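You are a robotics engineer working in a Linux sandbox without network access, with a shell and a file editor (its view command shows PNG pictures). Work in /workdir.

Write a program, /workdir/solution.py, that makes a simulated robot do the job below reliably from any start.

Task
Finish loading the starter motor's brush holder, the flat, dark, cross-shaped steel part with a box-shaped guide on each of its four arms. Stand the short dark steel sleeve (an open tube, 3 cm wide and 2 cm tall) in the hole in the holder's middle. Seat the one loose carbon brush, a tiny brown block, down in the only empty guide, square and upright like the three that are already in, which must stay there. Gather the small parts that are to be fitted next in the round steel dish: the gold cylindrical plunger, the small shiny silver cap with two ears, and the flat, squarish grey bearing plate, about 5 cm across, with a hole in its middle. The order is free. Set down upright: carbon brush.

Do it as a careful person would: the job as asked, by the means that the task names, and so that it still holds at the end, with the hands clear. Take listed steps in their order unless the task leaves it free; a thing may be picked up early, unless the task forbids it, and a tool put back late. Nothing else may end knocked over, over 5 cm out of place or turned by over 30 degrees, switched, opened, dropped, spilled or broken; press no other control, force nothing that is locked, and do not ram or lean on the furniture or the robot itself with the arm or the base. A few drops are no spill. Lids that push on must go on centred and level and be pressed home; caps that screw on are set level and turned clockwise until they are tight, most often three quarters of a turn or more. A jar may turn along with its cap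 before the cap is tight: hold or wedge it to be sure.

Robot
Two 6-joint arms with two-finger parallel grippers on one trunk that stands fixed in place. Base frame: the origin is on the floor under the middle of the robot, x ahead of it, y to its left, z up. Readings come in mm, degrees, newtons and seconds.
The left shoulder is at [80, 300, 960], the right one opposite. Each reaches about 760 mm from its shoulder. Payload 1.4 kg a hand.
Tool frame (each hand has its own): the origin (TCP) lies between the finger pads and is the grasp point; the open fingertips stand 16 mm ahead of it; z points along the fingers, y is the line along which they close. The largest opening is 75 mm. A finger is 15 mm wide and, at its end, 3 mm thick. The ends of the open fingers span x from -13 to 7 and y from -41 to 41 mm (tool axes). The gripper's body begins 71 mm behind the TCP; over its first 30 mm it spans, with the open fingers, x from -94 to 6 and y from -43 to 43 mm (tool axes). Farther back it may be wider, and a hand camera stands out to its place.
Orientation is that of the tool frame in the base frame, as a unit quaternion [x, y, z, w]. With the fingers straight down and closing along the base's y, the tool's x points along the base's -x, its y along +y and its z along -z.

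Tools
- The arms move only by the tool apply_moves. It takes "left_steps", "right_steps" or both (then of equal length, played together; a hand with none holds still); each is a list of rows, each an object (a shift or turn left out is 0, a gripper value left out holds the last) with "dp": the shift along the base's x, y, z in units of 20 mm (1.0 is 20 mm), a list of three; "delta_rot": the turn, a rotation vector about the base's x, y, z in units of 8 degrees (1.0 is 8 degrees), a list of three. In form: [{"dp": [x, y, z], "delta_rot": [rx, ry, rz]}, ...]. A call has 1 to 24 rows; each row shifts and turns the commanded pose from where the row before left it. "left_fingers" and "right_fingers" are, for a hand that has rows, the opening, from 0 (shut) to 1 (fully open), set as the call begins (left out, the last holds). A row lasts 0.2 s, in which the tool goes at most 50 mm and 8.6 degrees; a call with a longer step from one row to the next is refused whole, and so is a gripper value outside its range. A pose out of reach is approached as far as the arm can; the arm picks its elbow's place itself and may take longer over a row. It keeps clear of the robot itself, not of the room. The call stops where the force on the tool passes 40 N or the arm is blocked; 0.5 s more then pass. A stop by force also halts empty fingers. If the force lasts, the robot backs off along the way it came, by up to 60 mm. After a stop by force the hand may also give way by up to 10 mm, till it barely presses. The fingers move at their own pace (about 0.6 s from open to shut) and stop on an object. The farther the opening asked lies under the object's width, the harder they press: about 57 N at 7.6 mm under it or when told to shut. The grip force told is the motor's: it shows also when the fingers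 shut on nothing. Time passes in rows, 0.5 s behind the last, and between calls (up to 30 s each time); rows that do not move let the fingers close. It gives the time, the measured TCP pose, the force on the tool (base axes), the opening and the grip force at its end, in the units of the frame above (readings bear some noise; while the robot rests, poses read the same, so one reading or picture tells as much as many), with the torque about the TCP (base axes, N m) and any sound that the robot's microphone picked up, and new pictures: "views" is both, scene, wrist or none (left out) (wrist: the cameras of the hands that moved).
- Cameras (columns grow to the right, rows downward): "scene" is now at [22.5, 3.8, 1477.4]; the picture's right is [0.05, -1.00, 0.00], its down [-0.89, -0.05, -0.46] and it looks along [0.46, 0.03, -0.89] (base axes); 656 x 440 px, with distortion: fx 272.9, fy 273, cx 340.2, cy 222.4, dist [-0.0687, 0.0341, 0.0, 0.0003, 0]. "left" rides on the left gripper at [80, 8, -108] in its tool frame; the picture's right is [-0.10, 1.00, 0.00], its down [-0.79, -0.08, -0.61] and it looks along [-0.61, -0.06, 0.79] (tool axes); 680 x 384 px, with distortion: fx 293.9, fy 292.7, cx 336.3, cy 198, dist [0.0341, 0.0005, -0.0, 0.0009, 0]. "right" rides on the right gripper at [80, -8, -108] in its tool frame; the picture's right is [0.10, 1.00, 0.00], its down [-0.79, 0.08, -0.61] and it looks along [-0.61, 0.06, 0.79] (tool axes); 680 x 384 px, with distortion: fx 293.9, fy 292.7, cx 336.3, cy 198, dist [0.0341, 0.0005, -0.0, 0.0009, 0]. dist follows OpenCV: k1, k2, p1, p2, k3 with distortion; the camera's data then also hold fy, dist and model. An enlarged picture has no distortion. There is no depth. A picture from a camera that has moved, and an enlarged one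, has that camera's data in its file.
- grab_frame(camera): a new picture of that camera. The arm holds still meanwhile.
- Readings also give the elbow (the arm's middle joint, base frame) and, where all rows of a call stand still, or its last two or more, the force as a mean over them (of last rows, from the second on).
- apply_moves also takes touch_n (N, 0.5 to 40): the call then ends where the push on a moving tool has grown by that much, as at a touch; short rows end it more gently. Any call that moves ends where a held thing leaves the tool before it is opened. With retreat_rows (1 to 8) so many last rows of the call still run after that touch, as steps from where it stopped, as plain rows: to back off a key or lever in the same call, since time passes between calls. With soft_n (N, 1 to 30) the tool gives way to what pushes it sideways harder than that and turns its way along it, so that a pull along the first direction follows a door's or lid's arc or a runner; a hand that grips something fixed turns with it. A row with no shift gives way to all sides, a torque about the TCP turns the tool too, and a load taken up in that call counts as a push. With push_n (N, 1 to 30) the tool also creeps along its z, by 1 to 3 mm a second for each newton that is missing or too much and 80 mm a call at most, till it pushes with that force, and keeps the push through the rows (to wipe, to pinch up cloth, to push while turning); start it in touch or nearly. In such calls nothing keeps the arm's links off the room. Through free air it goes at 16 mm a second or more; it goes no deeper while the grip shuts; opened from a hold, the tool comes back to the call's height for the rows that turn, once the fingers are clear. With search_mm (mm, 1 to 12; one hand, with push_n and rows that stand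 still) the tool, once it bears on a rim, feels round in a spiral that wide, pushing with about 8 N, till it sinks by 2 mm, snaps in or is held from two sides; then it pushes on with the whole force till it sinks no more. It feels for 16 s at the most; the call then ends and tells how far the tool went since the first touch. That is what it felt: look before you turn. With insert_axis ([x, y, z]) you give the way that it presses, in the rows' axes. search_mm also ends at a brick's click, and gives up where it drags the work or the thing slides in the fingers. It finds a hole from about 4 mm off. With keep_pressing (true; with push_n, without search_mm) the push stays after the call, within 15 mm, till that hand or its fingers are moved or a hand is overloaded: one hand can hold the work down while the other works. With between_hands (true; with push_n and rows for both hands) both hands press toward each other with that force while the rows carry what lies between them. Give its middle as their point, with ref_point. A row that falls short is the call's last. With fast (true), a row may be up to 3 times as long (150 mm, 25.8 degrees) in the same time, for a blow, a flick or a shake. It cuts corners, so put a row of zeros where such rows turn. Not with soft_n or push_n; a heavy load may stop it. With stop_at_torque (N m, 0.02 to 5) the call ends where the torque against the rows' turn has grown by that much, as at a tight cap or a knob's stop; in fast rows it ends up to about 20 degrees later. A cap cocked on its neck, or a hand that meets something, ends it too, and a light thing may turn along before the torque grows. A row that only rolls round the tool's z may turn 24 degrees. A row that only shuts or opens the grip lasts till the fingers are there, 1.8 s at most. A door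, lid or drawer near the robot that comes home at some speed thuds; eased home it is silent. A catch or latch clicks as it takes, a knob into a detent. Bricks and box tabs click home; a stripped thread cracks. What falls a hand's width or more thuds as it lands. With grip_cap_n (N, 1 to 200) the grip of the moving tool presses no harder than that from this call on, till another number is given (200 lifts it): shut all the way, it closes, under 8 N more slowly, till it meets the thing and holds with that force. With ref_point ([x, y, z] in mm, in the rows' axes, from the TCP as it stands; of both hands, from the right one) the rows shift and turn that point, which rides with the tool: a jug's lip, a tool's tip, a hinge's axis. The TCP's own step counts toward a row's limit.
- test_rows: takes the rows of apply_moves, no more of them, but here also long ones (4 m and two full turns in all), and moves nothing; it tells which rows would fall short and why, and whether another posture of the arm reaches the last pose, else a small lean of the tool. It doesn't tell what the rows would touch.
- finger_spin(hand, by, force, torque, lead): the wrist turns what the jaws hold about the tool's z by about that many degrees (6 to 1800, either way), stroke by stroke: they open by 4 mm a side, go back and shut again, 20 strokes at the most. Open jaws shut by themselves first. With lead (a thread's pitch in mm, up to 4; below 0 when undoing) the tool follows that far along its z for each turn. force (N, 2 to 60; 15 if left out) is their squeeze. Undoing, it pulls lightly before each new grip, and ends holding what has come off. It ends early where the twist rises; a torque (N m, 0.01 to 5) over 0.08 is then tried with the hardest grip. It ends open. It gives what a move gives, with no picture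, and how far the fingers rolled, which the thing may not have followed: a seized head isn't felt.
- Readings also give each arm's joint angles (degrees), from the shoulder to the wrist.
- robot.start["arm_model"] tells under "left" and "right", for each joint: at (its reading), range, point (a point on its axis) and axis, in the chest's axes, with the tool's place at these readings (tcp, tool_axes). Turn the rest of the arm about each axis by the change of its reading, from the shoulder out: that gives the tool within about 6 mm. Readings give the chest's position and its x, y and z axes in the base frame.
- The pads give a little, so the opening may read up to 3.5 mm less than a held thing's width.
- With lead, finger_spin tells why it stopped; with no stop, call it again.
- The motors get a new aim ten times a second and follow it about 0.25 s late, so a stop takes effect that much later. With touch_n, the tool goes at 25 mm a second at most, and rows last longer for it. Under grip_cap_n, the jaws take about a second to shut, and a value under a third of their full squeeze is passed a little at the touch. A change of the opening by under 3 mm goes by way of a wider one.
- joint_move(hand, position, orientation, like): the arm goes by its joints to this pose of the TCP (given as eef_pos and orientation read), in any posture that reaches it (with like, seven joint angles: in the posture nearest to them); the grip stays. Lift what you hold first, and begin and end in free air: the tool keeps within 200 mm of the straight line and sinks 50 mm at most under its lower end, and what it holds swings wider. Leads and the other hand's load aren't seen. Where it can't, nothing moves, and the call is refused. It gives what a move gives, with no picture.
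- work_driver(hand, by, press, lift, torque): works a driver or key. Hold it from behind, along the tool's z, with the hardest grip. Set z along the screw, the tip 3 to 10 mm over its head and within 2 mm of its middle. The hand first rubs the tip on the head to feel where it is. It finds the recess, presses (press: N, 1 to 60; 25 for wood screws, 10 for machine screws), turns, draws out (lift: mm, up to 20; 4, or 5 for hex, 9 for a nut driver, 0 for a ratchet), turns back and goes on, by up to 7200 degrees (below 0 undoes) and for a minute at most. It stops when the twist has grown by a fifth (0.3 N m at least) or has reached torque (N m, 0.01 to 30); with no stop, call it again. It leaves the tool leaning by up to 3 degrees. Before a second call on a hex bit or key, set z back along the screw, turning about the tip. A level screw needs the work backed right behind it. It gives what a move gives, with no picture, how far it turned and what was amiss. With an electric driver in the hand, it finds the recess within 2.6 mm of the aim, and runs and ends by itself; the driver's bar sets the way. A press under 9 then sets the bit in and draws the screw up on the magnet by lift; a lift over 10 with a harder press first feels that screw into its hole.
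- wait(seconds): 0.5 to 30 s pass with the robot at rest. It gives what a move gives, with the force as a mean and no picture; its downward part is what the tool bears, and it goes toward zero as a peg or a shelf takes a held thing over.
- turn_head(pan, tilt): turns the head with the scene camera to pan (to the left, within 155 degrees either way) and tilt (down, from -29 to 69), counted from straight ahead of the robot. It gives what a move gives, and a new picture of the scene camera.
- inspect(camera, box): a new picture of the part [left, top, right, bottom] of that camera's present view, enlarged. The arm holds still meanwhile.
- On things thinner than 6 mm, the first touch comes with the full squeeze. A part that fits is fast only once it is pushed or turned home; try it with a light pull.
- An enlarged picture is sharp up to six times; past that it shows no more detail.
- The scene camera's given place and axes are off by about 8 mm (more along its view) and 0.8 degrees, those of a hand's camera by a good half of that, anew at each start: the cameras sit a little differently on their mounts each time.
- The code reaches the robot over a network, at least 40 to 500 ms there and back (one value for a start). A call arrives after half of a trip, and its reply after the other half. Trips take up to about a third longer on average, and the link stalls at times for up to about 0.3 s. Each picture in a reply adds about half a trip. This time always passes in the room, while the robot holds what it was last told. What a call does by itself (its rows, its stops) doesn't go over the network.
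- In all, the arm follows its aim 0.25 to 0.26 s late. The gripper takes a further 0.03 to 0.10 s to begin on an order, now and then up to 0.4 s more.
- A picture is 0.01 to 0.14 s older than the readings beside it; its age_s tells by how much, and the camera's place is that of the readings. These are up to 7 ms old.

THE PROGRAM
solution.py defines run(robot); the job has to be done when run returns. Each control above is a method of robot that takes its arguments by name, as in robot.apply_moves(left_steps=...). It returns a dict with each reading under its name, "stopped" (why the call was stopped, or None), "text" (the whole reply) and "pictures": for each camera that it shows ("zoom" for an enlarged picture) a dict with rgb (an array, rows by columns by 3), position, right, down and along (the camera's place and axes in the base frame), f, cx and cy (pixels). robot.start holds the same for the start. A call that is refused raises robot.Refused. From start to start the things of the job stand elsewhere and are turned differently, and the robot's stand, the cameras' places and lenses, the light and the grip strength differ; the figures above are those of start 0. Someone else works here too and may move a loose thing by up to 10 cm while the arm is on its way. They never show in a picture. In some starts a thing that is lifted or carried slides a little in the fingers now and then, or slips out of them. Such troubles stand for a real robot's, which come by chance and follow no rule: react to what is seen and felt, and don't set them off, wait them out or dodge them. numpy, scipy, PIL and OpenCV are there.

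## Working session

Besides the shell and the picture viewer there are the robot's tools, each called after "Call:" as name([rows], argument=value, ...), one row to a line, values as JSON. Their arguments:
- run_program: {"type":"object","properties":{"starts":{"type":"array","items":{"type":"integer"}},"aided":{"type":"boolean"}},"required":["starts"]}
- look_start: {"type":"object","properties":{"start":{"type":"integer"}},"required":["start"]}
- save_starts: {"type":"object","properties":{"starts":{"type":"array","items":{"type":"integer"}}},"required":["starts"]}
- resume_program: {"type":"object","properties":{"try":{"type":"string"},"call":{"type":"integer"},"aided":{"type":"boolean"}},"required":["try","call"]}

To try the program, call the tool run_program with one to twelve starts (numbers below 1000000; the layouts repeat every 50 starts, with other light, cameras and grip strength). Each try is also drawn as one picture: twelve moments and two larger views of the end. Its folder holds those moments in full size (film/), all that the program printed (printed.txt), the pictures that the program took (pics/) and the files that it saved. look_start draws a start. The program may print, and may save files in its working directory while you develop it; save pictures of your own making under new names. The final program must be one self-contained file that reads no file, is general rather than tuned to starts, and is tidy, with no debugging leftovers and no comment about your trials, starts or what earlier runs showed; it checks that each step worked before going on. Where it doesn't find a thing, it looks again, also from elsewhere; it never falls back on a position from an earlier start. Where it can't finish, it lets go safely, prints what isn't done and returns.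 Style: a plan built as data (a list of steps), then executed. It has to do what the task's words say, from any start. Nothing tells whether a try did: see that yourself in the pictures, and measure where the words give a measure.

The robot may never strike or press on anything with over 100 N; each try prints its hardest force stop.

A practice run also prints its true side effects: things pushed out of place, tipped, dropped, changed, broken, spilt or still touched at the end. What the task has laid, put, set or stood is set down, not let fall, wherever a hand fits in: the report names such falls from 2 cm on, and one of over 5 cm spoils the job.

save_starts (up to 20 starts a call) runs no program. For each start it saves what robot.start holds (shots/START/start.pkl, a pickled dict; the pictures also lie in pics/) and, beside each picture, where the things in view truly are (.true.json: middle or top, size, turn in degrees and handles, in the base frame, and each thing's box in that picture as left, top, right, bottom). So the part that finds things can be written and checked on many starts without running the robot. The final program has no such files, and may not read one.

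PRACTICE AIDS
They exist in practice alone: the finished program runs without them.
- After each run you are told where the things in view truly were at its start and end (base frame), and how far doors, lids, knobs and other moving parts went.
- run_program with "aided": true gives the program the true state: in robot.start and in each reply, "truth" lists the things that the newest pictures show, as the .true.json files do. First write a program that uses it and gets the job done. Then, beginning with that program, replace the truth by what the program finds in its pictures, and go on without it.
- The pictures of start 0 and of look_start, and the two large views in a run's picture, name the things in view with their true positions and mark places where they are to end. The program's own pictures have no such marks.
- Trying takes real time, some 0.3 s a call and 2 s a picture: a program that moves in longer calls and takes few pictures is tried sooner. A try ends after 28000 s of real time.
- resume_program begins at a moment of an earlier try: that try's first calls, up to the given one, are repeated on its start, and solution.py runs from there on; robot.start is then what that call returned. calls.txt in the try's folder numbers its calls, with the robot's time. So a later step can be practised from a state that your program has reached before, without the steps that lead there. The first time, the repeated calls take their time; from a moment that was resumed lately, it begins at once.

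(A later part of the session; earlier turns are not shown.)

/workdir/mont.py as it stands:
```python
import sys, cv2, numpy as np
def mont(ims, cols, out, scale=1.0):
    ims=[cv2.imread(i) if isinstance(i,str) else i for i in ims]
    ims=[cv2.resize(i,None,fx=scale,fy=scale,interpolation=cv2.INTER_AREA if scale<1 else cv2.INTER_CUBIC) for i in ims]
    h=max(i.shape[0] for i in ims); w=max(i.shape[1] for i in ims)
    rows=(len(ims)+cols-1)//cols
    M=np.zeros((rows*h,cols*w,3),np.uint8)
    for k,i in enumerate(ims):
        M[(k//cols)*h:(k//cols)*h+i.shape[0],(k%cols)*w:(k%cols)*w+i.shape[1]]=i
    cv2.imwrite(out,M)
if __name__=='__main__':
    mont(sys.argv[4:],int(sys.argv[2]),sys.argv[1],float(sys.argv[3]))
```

Call:
run_program(starts=[0], aided=true)

```text
start 0: the program ran to its end; ended at 37 s after 35 calls; force stops 0; side effects: none; picture: runs/003_start0/film.png
truly, at the start (base frame, mm): keeper sleeve middle [357.0, -18.0, 809.0], turned -175.0 degrees; bore of the brush holder top [470.0, -100.0, 800.0], turned -90.0 degrees; worn carbon brush middle [328.0, -305.0, 807.0], turned -34.0 degrees; right brush guide top [470.0, -126.0, 803.0], turned -90.0 degrees; solenoid plunger middle [488.0, 50.0, 809.0], turned 4.0 degrees; dish top [486.0, 165.0, 814.0], turned 175.0 degrees; shaft cap middle [565.0, -88.0, 807.0], turned 87.0 degrees; bearing plate middle [345.0, 327.0, 804.0], turned -167.0 degrees; steel parts dish middle [486.0, 165.0, 821.0], turned 175.0 degrees; carbon brush middle [445.0, -100.0, 810.0], turned -90.0 degrees; carbon brush middle [470.0, -74.0, 810.0], turned -90.0 degrees; brush holder middle [470.0, -100.0, 806.0], turned -90.0 degrees; carbon brush middle [496.0, -100.0, 810.0], turned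 -90.0 degrees
truly, at the end (base frame, mm): keeper sleeve middle [357.0, -18.0, 809.0], turned -175.0 degrees; bore of the brush holder top [470.0, -100.0, 800.0], turned -90.0 degrees; worn carbon brush middle [328.0, -305.0, 807.0], turned -34.0 degrees; right brush guide top [470.0, -126.0, 803.0], turned -90.0 degrees; solenoid plunger middle [488.0, 50.0, 809.0], turned 4.0 degrees; dish top [486.0, 165.0, 814.0], turned 175.0 degrees; shaft cap middle [565.0, -88.0, 807.0], turned 87.0 degrees; bearing plate middle [345.0, 327.0, 804.0], turned -167.0 degrees; steel parts dish middle [486.0, 165.0, 821.0], turned 175.0 degrees; carbon brush middle [470.0, -74.0, 810.0], turned -90.0 degrees; spotted rag middle [754.0, 190.0, 807.0], its own corners [[652.0, 300.0, 801.0], [653.0, 93.0, 801.0], [852.0, 102.0, 801.0], [861.0, 278.0, 801.0]], 74% lying open
truly, parts that move: spring coil slides from 0 (shut) to 5 (open) mm: 0 at the start, 0 to 0 on the way, 0 at the end; centre plate turns from 0 (shut) to 360 (open) degrees: 0 at the start, 0 to 0 on the way, 0 at the end; shift fork turns from 0 (shut) to 22 (open) degrees: -0 at the start, -0 to -0 on the way, -0 at the end; tester switch turns from -18 (shut) to 18 (open) degrees: -17.9 at the start, -17.9 to -17.9 on the way, -17.9 at the end
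t [369.3, -17.2, 958.7] rot err [ 0.8  -1.15 -0.23] None [-2.2, -0.8, -0.2] 18.4
right aim [575. -88. 950.] got [385.4, -24.4, 957.1] rot err [ 0.57 -1.03 -0.34] None [-2.7, -1.6, -0.6] 19.3
right aim [575. -88. 880.] got [405.5, -32.7, 946.9] rot err [ 0.57 -1.15 -0.46] None [5.3, 3.0, 2.2] 20.1
{'position': array([ 324. ,  -41.3, 1052.7]), 'right': array([-0.0907,  0.9958,  0.0086]), 'down': array([0.7748, 0.0651, 0.6289]), 'along': array([ 0.6258,  0.0637, -0.7774]), 'f': 734.3, 'cx': 491.1, 'cy': 130.1, 'age_s': 0.036, 'rgb': (385, 680, 3)}
right aim [575. -88. 950.] got [407.5, -35.1, 946.4] rot err [ 0.46 -1.15 -0.46] None [-4.8, -3.3, -0.8] 21.2
right aim [ 250 -480 1030] got [251.7, -480.1, 1025.5] rot err [-0.46  0.11  0.23] None [-4.9, 4.4, -4.0] 24.3
left aim [498.  50. 950.] got [437.3, 149.0, 968.5] rot err [-0.8  -0.57 -0.57] None [1.8, -0.2, 3.6] 27.1
left aim [498.  50. 880.] got [456.1, 118.5, 938.9] rot err [-0.57 -0.11 -0.46] None [-1.4, -0.1, 1.1] 28.2
{'position': array([ 377.3,  128.1, 1045.3]), 'right': array([ 0.1055,  0.9944, -0.011 ]), 'down': array([ 0.7836, -0.0763,  0.6165]), 'along': array([ 0.6122, -0.0737, -0.7873]), 'f': 737.0, 'cx': 518.7, 'cy': 342.1, 'age_s': 0.05, 'rgb': (385, 680, 3)}
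left aim [498.  50. 950.] got [457.7, 116.2, 934.8] rot err [-0.57 -0.46 -0.34] None [8.5, -2.7, 1.8] 29.3
left aim [496. 165. 950.] got [460.3, 122.2, 932.0] rot err [-0.46 -0.46 -0.11] None [-6.6, 1.6, -2.8] 30.1
left aim [496. 165. 880.] got [496.1, 165.0, 889.3] rot err [-0.34 -0.69  0.34] None [-12.0, 2.4, -2.0] 31.2
{'position': array([415.6, 173.7, 995.3]), 'right': array([ 0.0903,  0.9959, -0.0042]), 'down': array([ 0.7793, -0.0679,  0.623 ]), 'along': array([ 0.62  , -0.0596, -0.7823]), 'f': 454.3, 'cx': 343.9, 'cy': 302.6, 'age_s': 0.026, 'rgb': (385, 680, 3)}
left aim [496. 165. 950.] got [495.4, 166.3, 902.0] rot err [-0.11 -0.11  0.34] None [-4.0, 2.1, -0.3] 32.2
left aim [355. 327. 950.] got [353.9, 328.6, 944.7] rot err [ 0.11  0.34 -0.11] None [1.1, -0.6, -1.4] 34.1
left aim [355. 327. 880.] got [360.0, 328.9, 890.1] rot err [ 0.34 -1.15 -0.11] None [0.9, -0.1, 2.4] 35.2
{'position': array([278.5, 336.4, 995. ]), 'right': array([0.0972, 0.9953, 0.0073]), 'down': array([ 0.7748, -0.0802,  0.6271]), 'along': array([ 0.6247, -0.0553, -0.7789]), 'f': 741.8, 'cx': 358.3, 'cy': 455.4, 'age_s': 0.041, 'rgb': (385, 680, 3)}
left aim [355. 327. 950.] got [351.6, 326.9, 942.8] rot err [-0.11  1.03 -0.11] None [-4.3, 0.0, -2.8] 36.5
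```

```bash
cd /workdir; ls runs/003_start0 runs/003_start0/*/; cut -c1-220 runs/003_start0/printed.txt | head -90; cat runs/003_start0/calls.txt | cut -c1-200 | head -20
```

```text
runs/003_start0:
calls.txt
film
film.png
log.pkl
pics
printed.txt
solution.py

runs/003_start0/film/:
00_0s.png
01_5s.png
02_5s.png
03_12s.png
04_18s.png
05_18s.png
06_24s.png
07_24s.png
08_30s.png
09_35s.png
10_35s.png
11_37s.png

runs/003_start0/pics/:
000_left.json
000_left.png
000_right.json
000_right.png
000_scene.json
000_scene.png
003_scene.json
003_scene.png
004_zoom.json
004_zoom.png
005_zoom.json
005_zoom.png
006_zoom.json
006_zoom.png
008_right.json
008_right.png
009_zoom.json
009_zoom.png
013_right.json
013_right.png
014_zoom.json
014_zoom.png
017_right.json
017_right.png
018_zoom.json
018_zoom.png
022_right.json
022_right.png
023_zoom.json
023_zoom.png
028_left.json
028_left.png
029_zoom.json
029_zoom.png
033_left.json
033_left.png
034_zoom.json
034_zoom.png
037_left.json
037_left.png
039_zoom.json
039_zoom.png
dict_keys(['stopped', 'text', 'clock', 'left_eef_pos', 'left_orientation', 'left_contact_force', 'left_ft_torque', 'left_gripper_width', 'left_grip_force', 'left_joint angles', 'left_elbow', 'right_eef_pos', 'right_orien
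left aim [ 250  480 1030] got [248.5, 478.7, 1031.4] rot err [ 0.   -0.23  0.46] None [-3.8, -4.2, -3.6] 1.6
clock: 1.6
left_eef_pos: [248.5, 478.7, 1031.4]
left_orientation: [-0.004, 1.0, 0.0, 0.002]
left_contact_force: [-3.8, -4.2, -3.6]
left_ft_torque: [0.02, -0.03, 0.09]
left_gripper_width: 75.1
left_grip_force: 0.0
left_joint angles: [-37.7, 5.5, 0.0, 87.0, 87.3, 89.9, -37.2]
left_elbow: [97.7, 330.0, 1222.3]
right_eef_pos: [251.1, -107.3, 1031.9]
right_orientation: [-0.001, 1.0, -0.002, 0.001]
right_contact_force: [0.1, -0.2, -0.2]
right_ft_torque: [0.0, 0.0, 0.01]
right_gripper_width: 75.1
right_grip_force: 0.1
right_joint angles: [39.5, 8.1, 0.0, 84.0, 88.0, 90.2, 39.4]
right_elbow: [101.1, -267.0, 1220.6]
left joints allow a turn about the tool's z of: [80.0, -170.0]
chest position: [-0.2, 0.2, 960.1]
chest axes: [[1.0, 0.0, 0.0], [0.0, 1.0, 0.0], [0.0, 0.0, 1.0]]
head pan, tilt: [3.1, 62.5]
right aim [ 250 -480 1030] got [245.9, -478.3, 1029.6] rot err [-0.34  0.34 -0.34] None [-3.8, 2.7, -3.7] 4.2
clock: 5.5
left_eef_pos: [248.6, 478.9, 1031.5]
left_orientation: [-0.004, 1.0, 0.001, 0.002]
left_contact_force: [-2.6, -1.6, -2.1]
left_ft_torque: [-0.03, -0.06, 0.06]
left_gripper_width: 75.1
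left_grip_force: 0.0
left_joint angles: [-37.7, 5.5, 0.0, 87.0, 87.3, 89.9, -37.2]
left_elbow: [97.7, 330.0, 1222.3]
right_eef_pos: [246.3, -478.5, 1030.0]
right_orientation: [0.003, 1.0, -0.004, -0.003]
right_contact_force: [-2.7, 2.2, -2.7]
right_ft_torque: [-0.05, 0.03, -0.01]
right_gripper_width: 75.1
right_grip_force: 0.1
right_joint angles: [-37.6, 5.2, 0.0, 87.8, 87.0, 90.5, -37.3]
right_elbow: [95.5, -326.6, 1221.8]
chest position: [-0.2, 0.2, 960.1]
chest axes: [[1.0, 0.0, 0.0], [0.0, 1.0, 0.0], [0.0, 0.0, 1.0]]
head pan, tilt: [-0.1, 54.9]
3.63 times; it has an f, cx and cy of its own
{'position': array([ 3.2200e+01, -1.0000e-01,  1.4871e+03]), 'right': array([-0.0014, -1.    ,  0.    ]), 'down': array([-0.8185,  0.0012, -0.5745]), 'along': array([ 5.745e-01, -8.000e-04, -8.185e-01]), 'f': 991.0, 'cx'
right aim [ 338. -305.  950.] got [340.6, -307.8, 953.9] rot err [ 0.46 -0.69  0.46] None [-4.0, -0.2, 0.0] 8.0
right aim [ 338. -305.  880.] got [340.4, -305.0, 880.9] rot err [ 0.34 -0.57 -0.11] None [0.0, -0.3, 2.3] 9.0
{'position': array([ 259.7, -313.6,  987.8]), 'right': array([-0.0967,  0.9953,  0.0038]), 'down': array([0.781 , 0.0736, 0.6201]), 'along': array([ 0.6169,  0.0629, -0.7845]), 'f': 740.2, 'cx': 336.0, 'cy': 425.1, 'age_
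right aim [ 338. -305.  950.] got [336.4, -305.0, 943.1] rot err [-0.11  1.83  0.  ] None [1.2, 0.2, -2.7] 10.3
right aim [ 480. -100.  950.] got [452.2, -136.6, 955.6] rot err [ 0.23 -1.6   0.34] None [4.7, 0.9, 3.3] 12.4
right aim [ 480. -100.  880.] got [477.8, -106.3, 879.3] rot err [-0.57  1.15 -0.46] None [-8.6, -3.9, -0.5] 13.6
{'position': array([ 402.1, -111.4,  990.2]), 'right': array([-0.0916,  0.9958, -0.0031]), 'down': array([0.7867, 0.0743, 0.6129]), 'along': array([ 0.6106,  0.0537, -0.7902]), 'f': 739.0, 'cx': 311.2, 'cy': 397.4, 'age_
right aim [ 480. -100.  950.] got [479.2, -105.6, 881.2] rot err [-0.46  0.57 -0.46] None [8.1, 3.3, 0.0] 14.7
right aim [367. -18. 950.] got [366.2, -15.0, 943.0] rot err [-0.69  1.15  0.34] None [-0.9, -1.5, -3.1] 16.1
right aim [367. -18. 880.] got [365.2, -15.4, 885.8] rot err [ 0.92 -0.8   0.11] None [1.5, 0.1, -0.7] 17.1
{'position': array([284. , -25.3, 992.5]), 'right': array([-0.1003,  0.9948,  0.0138]), 'down': array([0.7785, 0.0698, 0.6238]), 'along': array([ 0.6196,  0.0733, -0.7815]), 'f': 739.4, 'cx': 350.8, 'cy': 414.9, 'age_s':
right aim [367. -18. 950.] got [369.3, -17.2, 958.7] rot err [ 0.8  -1.15 -0.23] None [-2.2, -0.8, -0.2] 18.4
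right aim [575. -88. 950.] got [385.4, -24.4, 957.1] rot err [ 0.57 -1.03 -0.34] None [-2.7, -1.6, -0.6] 19.3
right aim [575. -88. 880.] got [405.5, -32.7, 946.9] rot err [ 0.57 -1.15 -0.46] None [5.3, 3.0, 2.2] 20.1
{'position': array([ 324. ,  -41.3, 1052.7]), 'right': array([-0.0907,  0.9958,  0.0086]), 'down': array([0.7748, 0.0651, 0.6289]), 'along': array([ 0.6258,  0.0637, -0.7774]), 'f': 734.3, 'cx': 491.1, 'cy': 130.1, 'age_
right aim [575. -88. 950.] got [407.5, -35.1, 946.4] rot err [ 0.46 -1.15 -0.46] None [-4.8, -3.3, -0.8] 21.2
right aim [ 250 -480 1030] got [251.7, -480.1, 1025.5] rot err [-0.46  0.11  0.23] None [-4.9, 4.4, -4.0] 24.3
left aim [498.  50. 950.] got [437.3, 149.0, 968.5] rot err [-0.8  -0.57 -0.57] None [1.8, -0.2, 3.6] 27.1
left aim [498.  50. 880.] got [456.1, 118.5, 938.9] rot err [-0.57 -0.11 -0.46] None [-1.4, -0.1, 1.1] 28.2
{'position': array([ 377.3,  128.1, 1045.3]), 'right': array([ 0.1055,  0.9944, -0.011 ]), 'down': array([ 0.7836, -0.0763,  0.6165]), 'along': array([ 0.6122, -0.0737, -0.7873]), 'f': 737.0, 'cx': 518.7, 'cy': 342.1, 'a
left aim [498.  50. 950.] got [457.7, 116.2, 934.8] rot err [-0.57 -0.46 -0.34] None [8.5, -2.7, 1.8] 29.3
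left aim [496. 165. 950.] got [460.3, 122.2, 932.0] rot err [-0.46 -0.46 -0.11] None [-6.6, 1.6, -2.8] 30.1
left aim [496. 165. 880.] got [496.1, 165.0, 889.3] rot err [-0.34 -0.69  0.34] None [-12.0, 2.4, -2.0] 31.2
{'position': array([415.6, 173.7, 995.3]), 'right': array([ 0.0903,  0.9959, -0.0042]), 'down': array([ 0.7793, -0.0679,  0.623 ]), 'along': array([ 0.62  , -0.0596, -0.7823]), 'f': 454.3, 'cx': 343.9, 'cy': 302.6, 'age_
left aim [496. 165. 950.] got [495.4, 166.3, 902.0] rot err [-0.11 -0.11  0.34] None [-4.0, 2.1, -0.3] 32.2
left aim [355. 327. 950.] got [353.9, 328.6, 944.7] rot err [ 0.11  0.34 -0.11] None [1.1, -0.6, -1.4] 34.1
left aim [355. 327. 880.] got [360.0, 328.9, 890.1] rot err [ 0.34 -1.15 -0.11] None [0.9, -0.1, 2.4] 35.2
{'position': array([278.5, 336.4, 995. ]), 'right': array([0.0972, 0.9953, 0.0073]), 'down': array([ 0.7748, -0.0802,  0.6271]), 'along': array([ 0.6247, -0.0553, -0.7789]), 'f': 741.8, 'cx': 358.3, 'cy': 455.4, 'age_s':
left aim [355. 327. 950.] got [351.6, 326.9, 942.8] rot err [-0.11  1.03 -0.11] None [-4.3, 0.0, -2.8] 36.5
1 1.6 s apply_moves
2 4.2 s apply_moves
3 5.5 s turn_head
4 5.7 s inspect
5 5.8 s inspect
6 6.0 s inspect
7 8.0 s apply_moves
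8 9.0 s apply_moves
9 9.2 s inspect
10 10.3 s apply_moves
11 12.4 s apply_moves
12 13.6 s apply_moves
13 13.8 s inspect
14 14.7 s apply_moves
15 16.1 s apply_moves
16 17.1 s apply_moves
17 17.3 s inspect
18 18.4 s apply_moves
19 19.3 s apply_moves
20 20.1 s apply_moves
```

```bash
cd /workdir; python3 mont.py v/m1.png 3 1 runs/003_start0/pics/{003_scene,004_zoom,005_zoom,006_zoom,008_right,009_zoom,013_right,014_zoom,018_zoom,029_zoom,034_zoom,039_zoom}.png
```

```text
(no output)
```

View /workdir/v/m1.png

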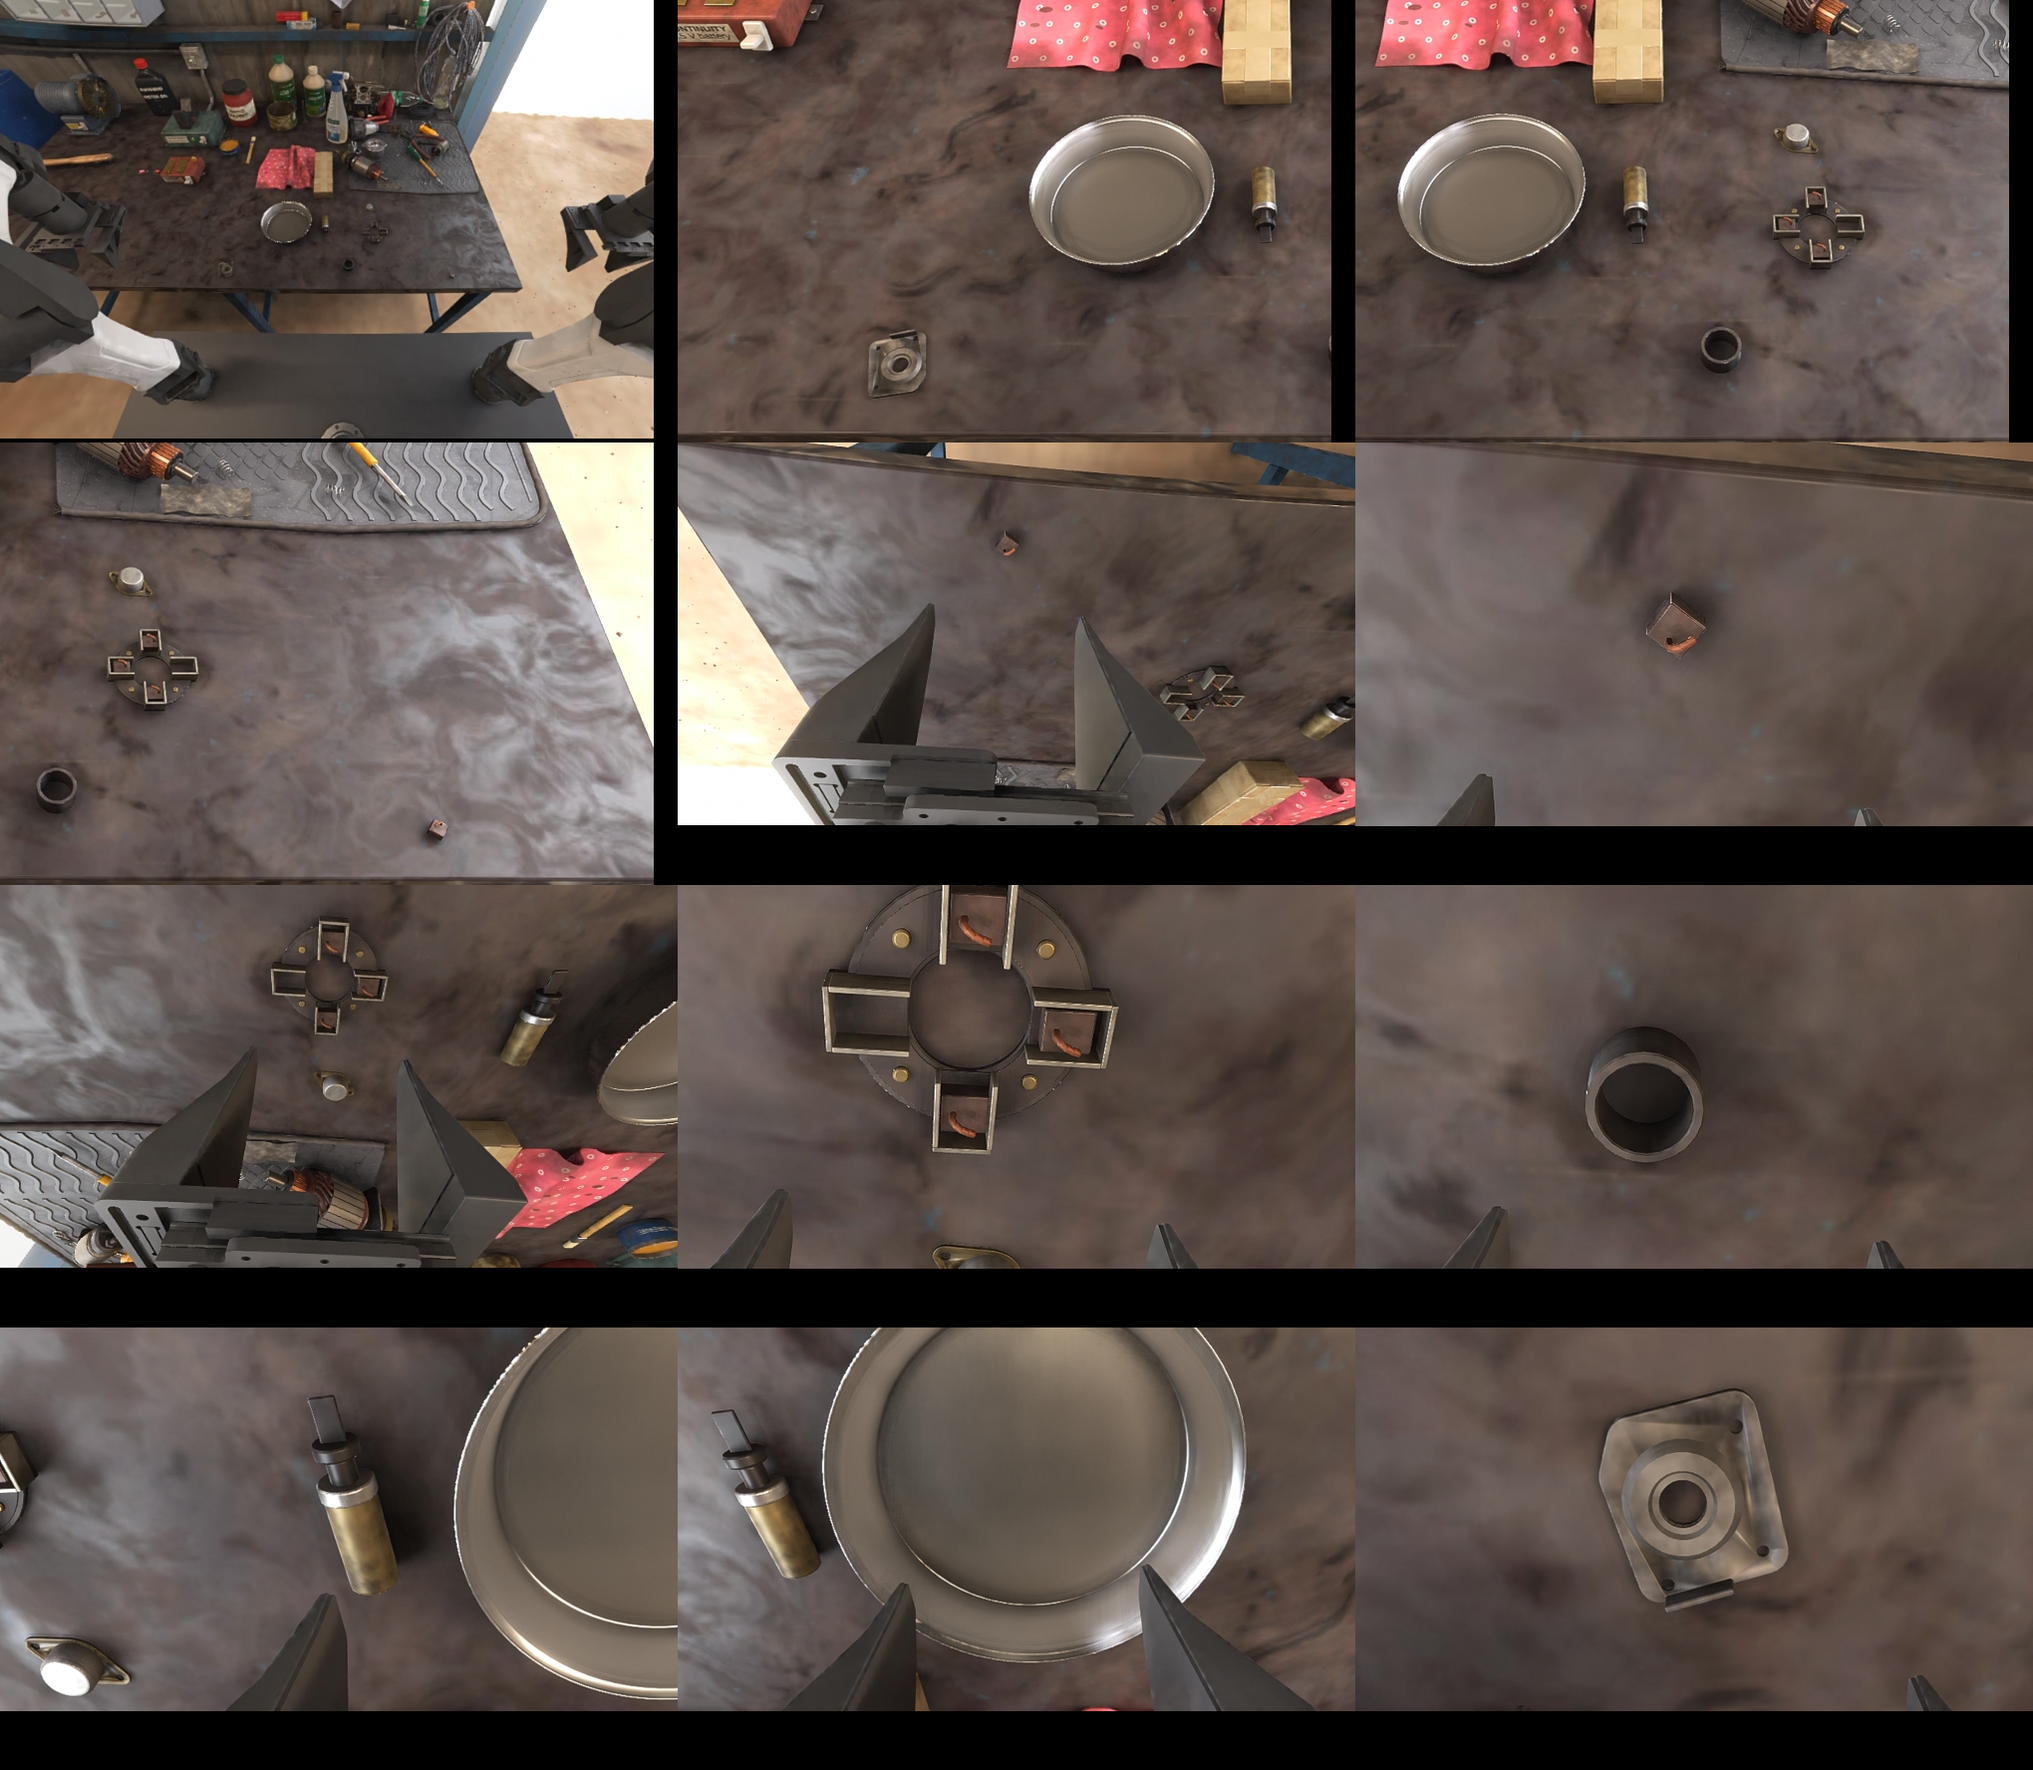

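```bash
cd /workdir; cat > kin.py <<'E'
import numpy as np, pickle
from scipy.spatial.transform import Rotation as Rot
J=[0,1,3,4,5,6]
class Kin:
    def __init__(s,m,chest=(0,0,960)):
        s.at=np.array(m['at'])[J]; s.rng=np.array(m['range'])[J]
        s.pt=np.array(m['point'])[J]+chest; ax=np.array(m['axis'])[J]; s.ax=ax/np.linalg.norm(ax,axis=1)[:,None]
        s.tcp=np.array(m['tcp'])+chest; s.R=Rot.from_matrix(np.array(m['tool_axes']).T).as_matrix()
    def fk(s,q,jac=False):
        R=np.eye(3);t=np.zeros(3);A=[];P=[]
        for i in range(6):
            A.append(R@s.ax[i]);P.append(R@s.pt[i]+t)
            Ri=Rot.from_rotvec(s.ax[i]*np.radians(q[i]-s.at[i])).as_matrix()
            t=t+R@(s.pt[i]-Ri@s.pt[i]);R=R@Ri
        p=R@s.tcp+t;Rt=R@s.R
        if jac:
            A=np.array(A);P=np.array(P)
            return p,Rt,np.vstack([np.cross(A,p-P).T*np.pi/180,A.T])
        return p,Rt
    def ik(s,p,R,q0=None):
        q=np.array(s.at if q0 is None else q0,float)
        for it in range(60):
            pp,RR,Jm=s.fk(q,True)
            e=np.r_[p-pp,np.degrees(Rot.from_matrix(R@RR.T).as_rotvec())]
            if np.abs(e).max()<1e-4:break
            d=np.linalg.solve(Jm.T@Jm+1e-4*np.eye(6),Jm.T@e)
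            q+=d*min(1,15/np.abs(d).max())
        return q,np.abs(e).max()
E
cat > t2.py <<'E'
from kin import *
L=pickle.load(open('runs/003_start0/log.pkl','rb'))
K={h:Kin(L[0][1]['arm_model'][h]) for h in('left','right')}
for tag,r in L[1:]:
    if tag!='move':continue
    for h in ['right']:
        q=np.array(r[h+'_joint angles'])[J];p,R=K[h].fk(q)
        print(q,np.round(p-r[h+'_eef_pos'],1),np.round(np.degrees((Rot.from_matrix(R)*Rot.from_quat(r[h+'_orientation']).inv()).as_rotvec()),2))
D=np.diag([-1,1,-1.])
k=K['right']
for yaw in (0,90,-90,):
  print('yaw',yaw,' rows z, cols radius; entry=min forward lean needed')
  print('     ',*[f'{r:4d}' for r in range(250,720,40)])
  for z in (815,840,870,900,930,960):
    o=[]
    for r in range(250,720,40):
        for lean in range(0,60,2):
            R=Rot.from_euler('y',-lean,degrees=True).as_matrix()@Rot.from_euler('z',yaw,degrees=True).as_matrix()@D
            q,e=k.ik(np.array([60+r,-300,z]),R,[0,40,90,60,90,-yaw])
            if e<.01 and (q>k.rng[:,0]+1).all() and (q<k.rng[:,1]-1).all():break
        o.append(lean)
    print(z,' ',*[f'{v:4d}' for v in o])
E
python3 t2.py
```

```text
[39.5  8.1 84.  88.  90.2 39.4] [-0.3  0.   0.1] [ 0.01  0.07 -0.01]
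[-37.6   5.2  87.9  87.1  90.5 -37.3] [-0.2 -0.2  0. ] [0.07 0.12 0.04]
[-1.6 11.1 98.2 70.  89.5 -2. ] [ 0.1 -0.1 -0. ] [ 0.02 -0.02 -0.06]
[ -1.   14.9 110.6  53.9  89.7  -0.9] [0.2 0.3 0. ] [-0.06 -0.03  0.02]
[-0.8 12.7 99.2 69.9 90.1 -0.8] [-0.2  0.2 -0.1] [ 0.04 -0.03  0.  ]
[20.7 47.2 43.2 88.  90.4 20.3] [-0.  -0.1  0.6] [-0.05 -0.03  0.05]
[22.8 64.1 29.8 87.4 90.1 23.3] [-0.3  0.4 -0.2] [-0.03  0.01 -0.04]
[22.8 63.9 29.6 87.3 90.2 23.2] [-0.3 -0.1  0.1] [-0.04  0.09  0.06]
[39.1 45.2 50.3 85.8 89.8 38.8] [-0.2 -0.  -0.1] [ 0.02 -0.01 -0.05]
[39.1 41.6 69.1 68.1 89.8 39.1] [0.2 0.1 0.2] [-0.01 -0.   -0.11]
[38.7 42.4 51.  85.1 90.1 39. ] [-0.   0.1  0.4] [ 0.06 -0.08 -0.07]
[36.7 45.9 45.5 87.5 90.1 37.2] [ 0.1 -0.2 -0.4] [ 0.    0.09 -0.16]
[34.5 49.6 41.2 87.9 90.2 35. ] [ 0.1  0.1 -0.4] [-0.   -0.03 -0.04]
[34.1 49.8 40.8 88.1 90.2 34.5] [ 0.3 -0.   0.3] [ 0.1  -0.04  0.06]
[-37.1   5.9  88.1  85.8  90.4 -37.4] [ 0.2  0.  -0.4] [ 0.02 -0.03  0.07]
[-37.2   6.1  87.8  85.8  90.3 -37.4] [ 0.3 -0.2 -0. ] [-0.08 -0.05 -0.03]
[-37.2   6.1  87.8  85.8  90.3 -37.4] [ 0.3 -0.2 -0.1] [-0.08 -0.05 -0.03]
[-37.2   6.1  87.8  85.8  90.3 -37.4] [ 0.3 -0.2 -0.1] [-0.08 -0.05 -0.03]
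[-37.2   6.1  87.8  85.8  90.3 -37.4] [ 0.2 -0.2 -0.1] [-0.08 -0.05 -0.03]
[-37.2   6.1  87.8  85.9  90.3 -37.4] [-0.1  0.  -0.1] [-0.02  0.03 -0.03]
[-37.2   6.1  87.8  85.9  90.3 -37.4] [-0.1  0.1 -0.1] [-0.02  0.03 -0.03]
[-37.2   6.1  87.8  85.9  90.3 -37.4] [-0.1  0.1 -0.1] [-0.02  0.03 -0.03]
[-37.2   6.1  87.8  85.9  90.3 -37.4] [-0.1  0.1 -0.2] [-0.02  0.03  0.08]
[-37.2   6.1  87.8  85.9  90.3 -37.4] [-0.1  0.2 -0.2] [-0.02  0.03  0.08]
yaw 0  rows z, cols radius; entry=min forward lean needed
       250  290  330  370  410  450  490  530  570  610  650  690
815      0    0    0    0    0    0    2   12   22   30   40   50
840      0    0    0    0    0    0    4   14   22   32   42   52
870      0    0    0    0    0    0    6   16   24   34   42   52
900      0    0    0    0    0    0    8   18   26   36   44   54
930      0    0    0    0    0    4   12   20   30   38   46   56
960      0    0    0    0    2    8   16   24   32   40   50   58
yaw 90  rows z, cols radius; entry=min forward lean needed
       250  290  330  370  410  450  490  530  570  610  650  690
815      0    0    0    0    0    0    0    2   12   20   30   42
840      0    0    0    0    0    0    0    4   12   22   32   42
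870      0    0    0    0    0    0    0    6   14   24   34   44
900      0    0    0    0    0    0    0    8   16   26   36   46
930      0    0    0    0    0    0    4   10   20   28   38   48
960      0    0    0    0    0    2    8   14   22   30   40   50
yaw -90  rows z, cols radius; entry=min forward lean needed
       250  290  330  370  410  450  490  530  570  610  650  690
815      0    0    0    0    0    0    0    2   12   20   30   42
840      0    0    0    0    0    0    0    4   12   22   32   42
870      0    0    0    0    0    0    0    6   14   24   34   44
900      0    0    0    0    0    0    0    8   16   26   36   46
930      0    0    0    0    0    0    4   10   20   28   38   48
960      0    0    0    0    0    2    8   14   22   30   40   50
```

```bash
cd /workdir
cat > base.py <<'E'
import numpy as np, pickle
from scipy.spatial.transform import Rotation as Rot
LOG=[]
DOWN=np.diag([-1,1,-1.])
def ori(az=0,lean=0,yaw=0):
    return Rot.from_euler('ZYZ',[az,-lean,yaw],degrees=True).as_matrix()@DOWN
def proj(c,p):
    d=np.array(p)-c['position']
    return c['cx']+c['f']*d@c['right']/(d@c['along']),c['cy']+c['f']*d@c['down']/(d@c['along'])
class B:
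    def __init__(s,robot):
        s.r=robot;s.st={};s.truth={};s.cmd={};s.cam={}
        s.upd(robot.start,'start')
        for h in('left','right'): s.cmd[h]=s.pose(h)
    def pose(s,h): return np.array(s.st[h+'_eef_pos']),Rot.from_quat(s.st[h+'_orientation']).as_matrix()
    def upd(s,r,tag):
        s.st.update(r)
        for t in r.get('truth',[]) or []: s.truth[t['name']]=t
        for k,c in (r.get('pictures') or {}).items(): s.cam[k]=c
        r=dict(r); r['cmd']=dict(s.cmd)
        LOG.append((tag,r));return r
    def path(s,h,poses,tag='move',step=40,**kw):
        rows=[];p0,R0=s.cmd[h]
        for p,R in poses:
            p=np.array(p,float);d=p-p0; rv=np.degrees(Rot.from_matrix(R@R0.T).as_rotvec())
            n=int(max(1,np.ceil(np.linalg.norm(d)/step),np.ceil(np.linalg.norm(rv)/8)))
            rows+=[{'dp':list(d/n/20),'delta_rot':list(rv/n/8)}]*n
            p0,R0=p,R
        s.cmd[h]=(p0,R0)
        if 'fingers' in kw: kw[h+'_fingers']=kw.pop('fingers')
        kw.setdefault('views','none')
        for i in range(0,len(rows),24):
            r=s.upd(s.r.apply_moves(**{h+'_steps':rows[i:i+24]},**kw),tag)
        return r
    def goto(s,h,p,R,**kw): return s.path(h,[(p,R)],**kw)
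    def err(s,h):
        p,R=s.pose(h);pc,Rc=s.cmd[h]
        return np.round(p-pc,1),np.round(np.degrees(Rot.from_matrix(R@Rc.T).as_rotvec()),2)
    def zoom(s,cam,uv,z,tag='zoom'):
        W,H=(656,440) if cam=='scene' else (680,384)
        w,h=W/z/2,H/z/2;u=np.clip(uv[0],w,W-w);v=np.clip(uv[1],h,H-h)
        return s.upd(s.r.inspect(camera=cam,box=[int(round(x)) for x in(u-w,v-h,u+w,v+h)]),tag)
    def save(s): pickle.dump(LOG,open('log.pkl','wb'))
E
cat > e1.py <<'E'
def run(robot):
    b=B(robot);h='right'
    b.goto('left',[250,480,1000],DOWN)
    P=np.array([470,-126,850.]);R=ori(0,20)
    b.goto(h,[380,-200,950],R);b.goto(h,P,R)
    def rep(t): print(t,*b.err(h),b.st[h+'_joint angles'],b.st[h+'_contact_force'])
    rep('arrive')
    for i in range(3): b.goto(h,P,R);rep('still')
    b.upd(robot.wait(seconds=3),'wait');rep('wait')
    for ax in range(3):
        p=P.copy()
        for s in [1]*8+[-1]*12+[1]*4:
            p[ax]+=s*1.5;b.goto(h,p,R,tag='step');print(ax,np.round(p-P,1),np.round(b.pose(h)[0]-P,1),b.err(h)[1])
    for k in range(6):
        rng=np.random.default_rng(k)
        b.goto(h,P+rng.uniform(-20,20,3),R);b.goto(h,P,R);rep('back')
    b.save()
E
cat base.py e1.py > solution.py
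```

```text
(no output)
```

Call:
run_program(starts=[0], aided=true)

```text
start 0: the program ran to its end; ended at 82 s after 91 calls; force stops 0; side effects: none; picture: runs/004_start0/film.png
truly, at the start (base frame, mm): keeper sleeve middle [357.0, -18.0, 809.0], turned -175.0 degrees; bore of the brush holder top [470.0, -100.0, 800.0], turned -90.0 degrees; worn carbon brush middle [328.0, -305.0, 807.0], turned -34.0 degrees; right brush guide top [470.0, -126.0, 803.0], turned -90.0 degrees; solenoid plunger middle [488.0, 50.0, 809.0], turned 4.0 degrees; dish top [486.0, 165.0, 814.0], turned 175.0 degrees; shaft cap middle [565.0, -88.0, 807.0], turned 87.0 degrees; bearing plate middle [345.0, 327.0, 804.0], turned -167.0 degrees; steel parts dish middle [486.0, 165.0, 821.0], turned 175.0 degrees; carbon brush middle [445.0, -100.0, 810.0], turned -90.0 degrees; carbon brush middle [470.0, -74.0, 810.0], turned -90.0 degrees; brush holder middle [470.0, -100.0, 806.0], turned -90.0 degrees; carbon brush middle [496.0, -100.0, 810.0], turned -90.0 degrees
truly, at the end (base frame, mm): keeper sleeve middle [357.0, -18.0, 809.0], turned -175.0 degrees; bore of the brush holder top [470.0, -100.0, 800.0], turned -90.0 degrees; worn carbon brush middle [328.0, -305.0, 807.0], turned -34.0 degrees; right brush guide top [470.0, -126.0, 803.0], turned -90.0 degrees; solenoid plunger middle [488.0, 50.0, 809.0], turned 4.0 degrees; dish top [486.0, 165.0, 814.0], turned 175.0 degrees; shaft cap middle [565.0, -88.0, 807.0], turned 87.0 degrees; bearing plate middle [345.0, 327.0, 804.0], turned -167.0 degrees; steel parts dish middle [486.0, 165.0, 821.0], turned 175.0 degrees; carbon brush middle [445.0, -100.0, 810.0], turned -90.0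 degrees; brush holder middle [470.0, -100.0, 806.0], turned -90.0 degrees; carbon brush middle [496.0, -100.0, 810.0], turned -90.0 degrees; carbon brush middle [470.0, -74.0, 810.0], turned -90.0 degrees; scrap of emery cloth middle [662.0, -165.0, 806.0], its own corners [[646.0, -122.0, 805.0], [642.0, -207.0, 807.0], [679.0, -208.0, 806.0], [682.0, -124.0, 807.0]], 94% lying open; brush spring middle [695.0, -190.0, 809.0], turned 20.0 degrees; starter armature middle [741.0, -60.0, 834.0], turned -131.0 degrees
truly, parts that move: centre plate turns from 0 (shut) to 360 (open) degrees: 0 at the start, 0 to 0 on the way, 0 at the end
0.  4.5 0. ] [0.5 7.5 1.7] [ 0.32 -0.04  0.17]
1 [0. 3. 0.] [0.8 5.6 1.4] [ 0.21 -0.04  0.15]
1 [0.  1.5 0. ] [0.4 3.7 0.8] [0.09 0.19 0.13]
1 [0. 0. 0.] [-1.   2.2 -1.2] [-0.15  0.55  0.21]
1 [ 0.  -1.5  0. ] [-1.2  0.3 -1.8] [-0.13  0.55  0.09]
1 [ 0. -3.  0.] [-1.5 -1.6 -3.1] [-0.25  0.66  0.07]
1 [ 0.  -4.5  0. ] [-1.7 -3.9 -4.3] [-0.38  0.77  0.17]
1 [ 0. -6.  0.] [-1.2 -5.1 -4.2] [-0.49  0.77  0.15]
1 [ 0.  -4.5  0. ] [-1.5 -5.  -4.7] [-0.49  0.77  0.15]
1 [ 0. -3.  0.] [-2.  -3.6 -4.7] [-0.53  0.77  0.37]
1 [ 0.  -1.5  0. ] [-2.2 -3.2 -4.8] [-0.53  0.77  0.37]
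1 [0. 0. 0.] [-2.1 -2.9 -4.5] [-0.53  0.77  0.37]
2 [0.  0.  1.5] [-2.3 -2.7 -4.2] [-0.4   0.77  0.28]
2 [0. 0. 3.] [-0.8 -1.5 -2.1] [-0.29  0.66  0.3 ]
2 [0.  0.  4.5] [-1.3 -2.2 -2.3] [-0.4   0.66  0.28]
2 [0. 0. 6.] [-1.3 -2.1 -1.1] [-0.51  0.77  0.26]
2 [0.  0.  7.5] [-1.6 -2.2 -0.7] [-0.53  0.89  0.37]
2 [0. 0. 9.] [-2.3 -2.3 -0.3] [-0.62  1.11  0.24]
2 [ 0.   0.  10.5] [-2.5 -2.5  1.3] [-0.53  1.    0.37]
2 [ 0.  0. 12.] [-1.7 -2.3  3.2] [-0.53  1.    0.37]
2 [ 0.   0.  10.5] [-1.7 -2.2  3. ] [-0.53  1.    0.37]
2 [0. 0. 9.] [-1.6 -2.2  3. ] [-0.53  1.    0.37]
2 [0.  0.  7.5] [-1.6 -2.   3. ] [-0.53  0.89  0.37]
2 [0. 0. 6.] [-0.8 -2.   3.1] [-0.4   0.66  0.28]
2 [0.  0.  4.5] [-0.4 -1.8  3.1] [-0.29  0.55  0.3 ]
2 [0. 0. 3.] [-0.7 -1.7  1.8] [-0.29  0.55  0.3 ]
2 [0.  0.  1.5] [-0.8 -1.8  0.8] [-0.29  0.55  0.3 ]
2 [0. 0. 0.] [ 0.  -1.6  0.3] [-0.15  0.3   0.21]
2 [ 0.   0.  -1.5] [-0.8 -1.4 -1.3] [-0.17  0.3   0.32]
2 [ 0.  0. -3.] [-0.6 -1.5 -1.3] [-0.15  0.3   0.21]
2 [ 0.   0.  -4.5] [ 0.5 -0.8 -1.6] [-0.04 -0.04  0.23]
2 [ 0.  0. -6.] [ 0.7 -0.6 -1.8] [-0.06 -0.15  0.34]
2 [ 0.   0.  -4.5] [ 0.7 -0.5 -1.8] [-0.06 -0.15  0.34]
2 [ 0.  0. -3.] [ 0.7 -0.5 -1.8] [-0.06 -0.15  0.34]
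2 [ 0.   0.  -1.5] [ 0.6 -0.5 -1.8] [-0.06 -0.04  0.34]
2 [0. 0. 0.] [-0.3 -1.5 -1.9] [-0.15  0.19  0.21]
back [-4.9 -4.5 -9.7] [-0.62  1.36  0.24] [23.5, 35.4, 0.0, 89.8, 37.8, 97.7, 22.0] [-0.9, -1.0, -2.8]
back [ 0.2  0.1 -5.5] [-0.27  0.55  0.19] [23.8, 35.7, 0.0, 88.5, 37.9, 97.9, 22.3] [6.5, 4.3, -0.4]
back [-1.8 -3.   3.4] [-0.29  0.08  0.3 ] [23.6, 34.0, 0.0, 89.2, 38.6, 98.0, 22.0] [-7.6, -3.9, -0.6]
back [-1.4 -2.8  2.6] [-0.15  0.08  0.21] [23.6, 34.2, 0.0, 89.1, 38.4, 98.0, 22.1] [-6.8, -3.5, 0.9]
back [-0.3 -2.2 -8. ] [-0.6   1.24  0.13] [23.6, 36.2, 0.0, 88.1, 38.6, 97.9, 22.1] [3.1, 1.7, 0.7]
back [-3.   0.7 -6.8] [-0.51  1.36  0.26] [24.0, 35.9, 0.0, 88.3, 38.7, 97.8, 22.5] [5.5, 3.5, -1.2]
```

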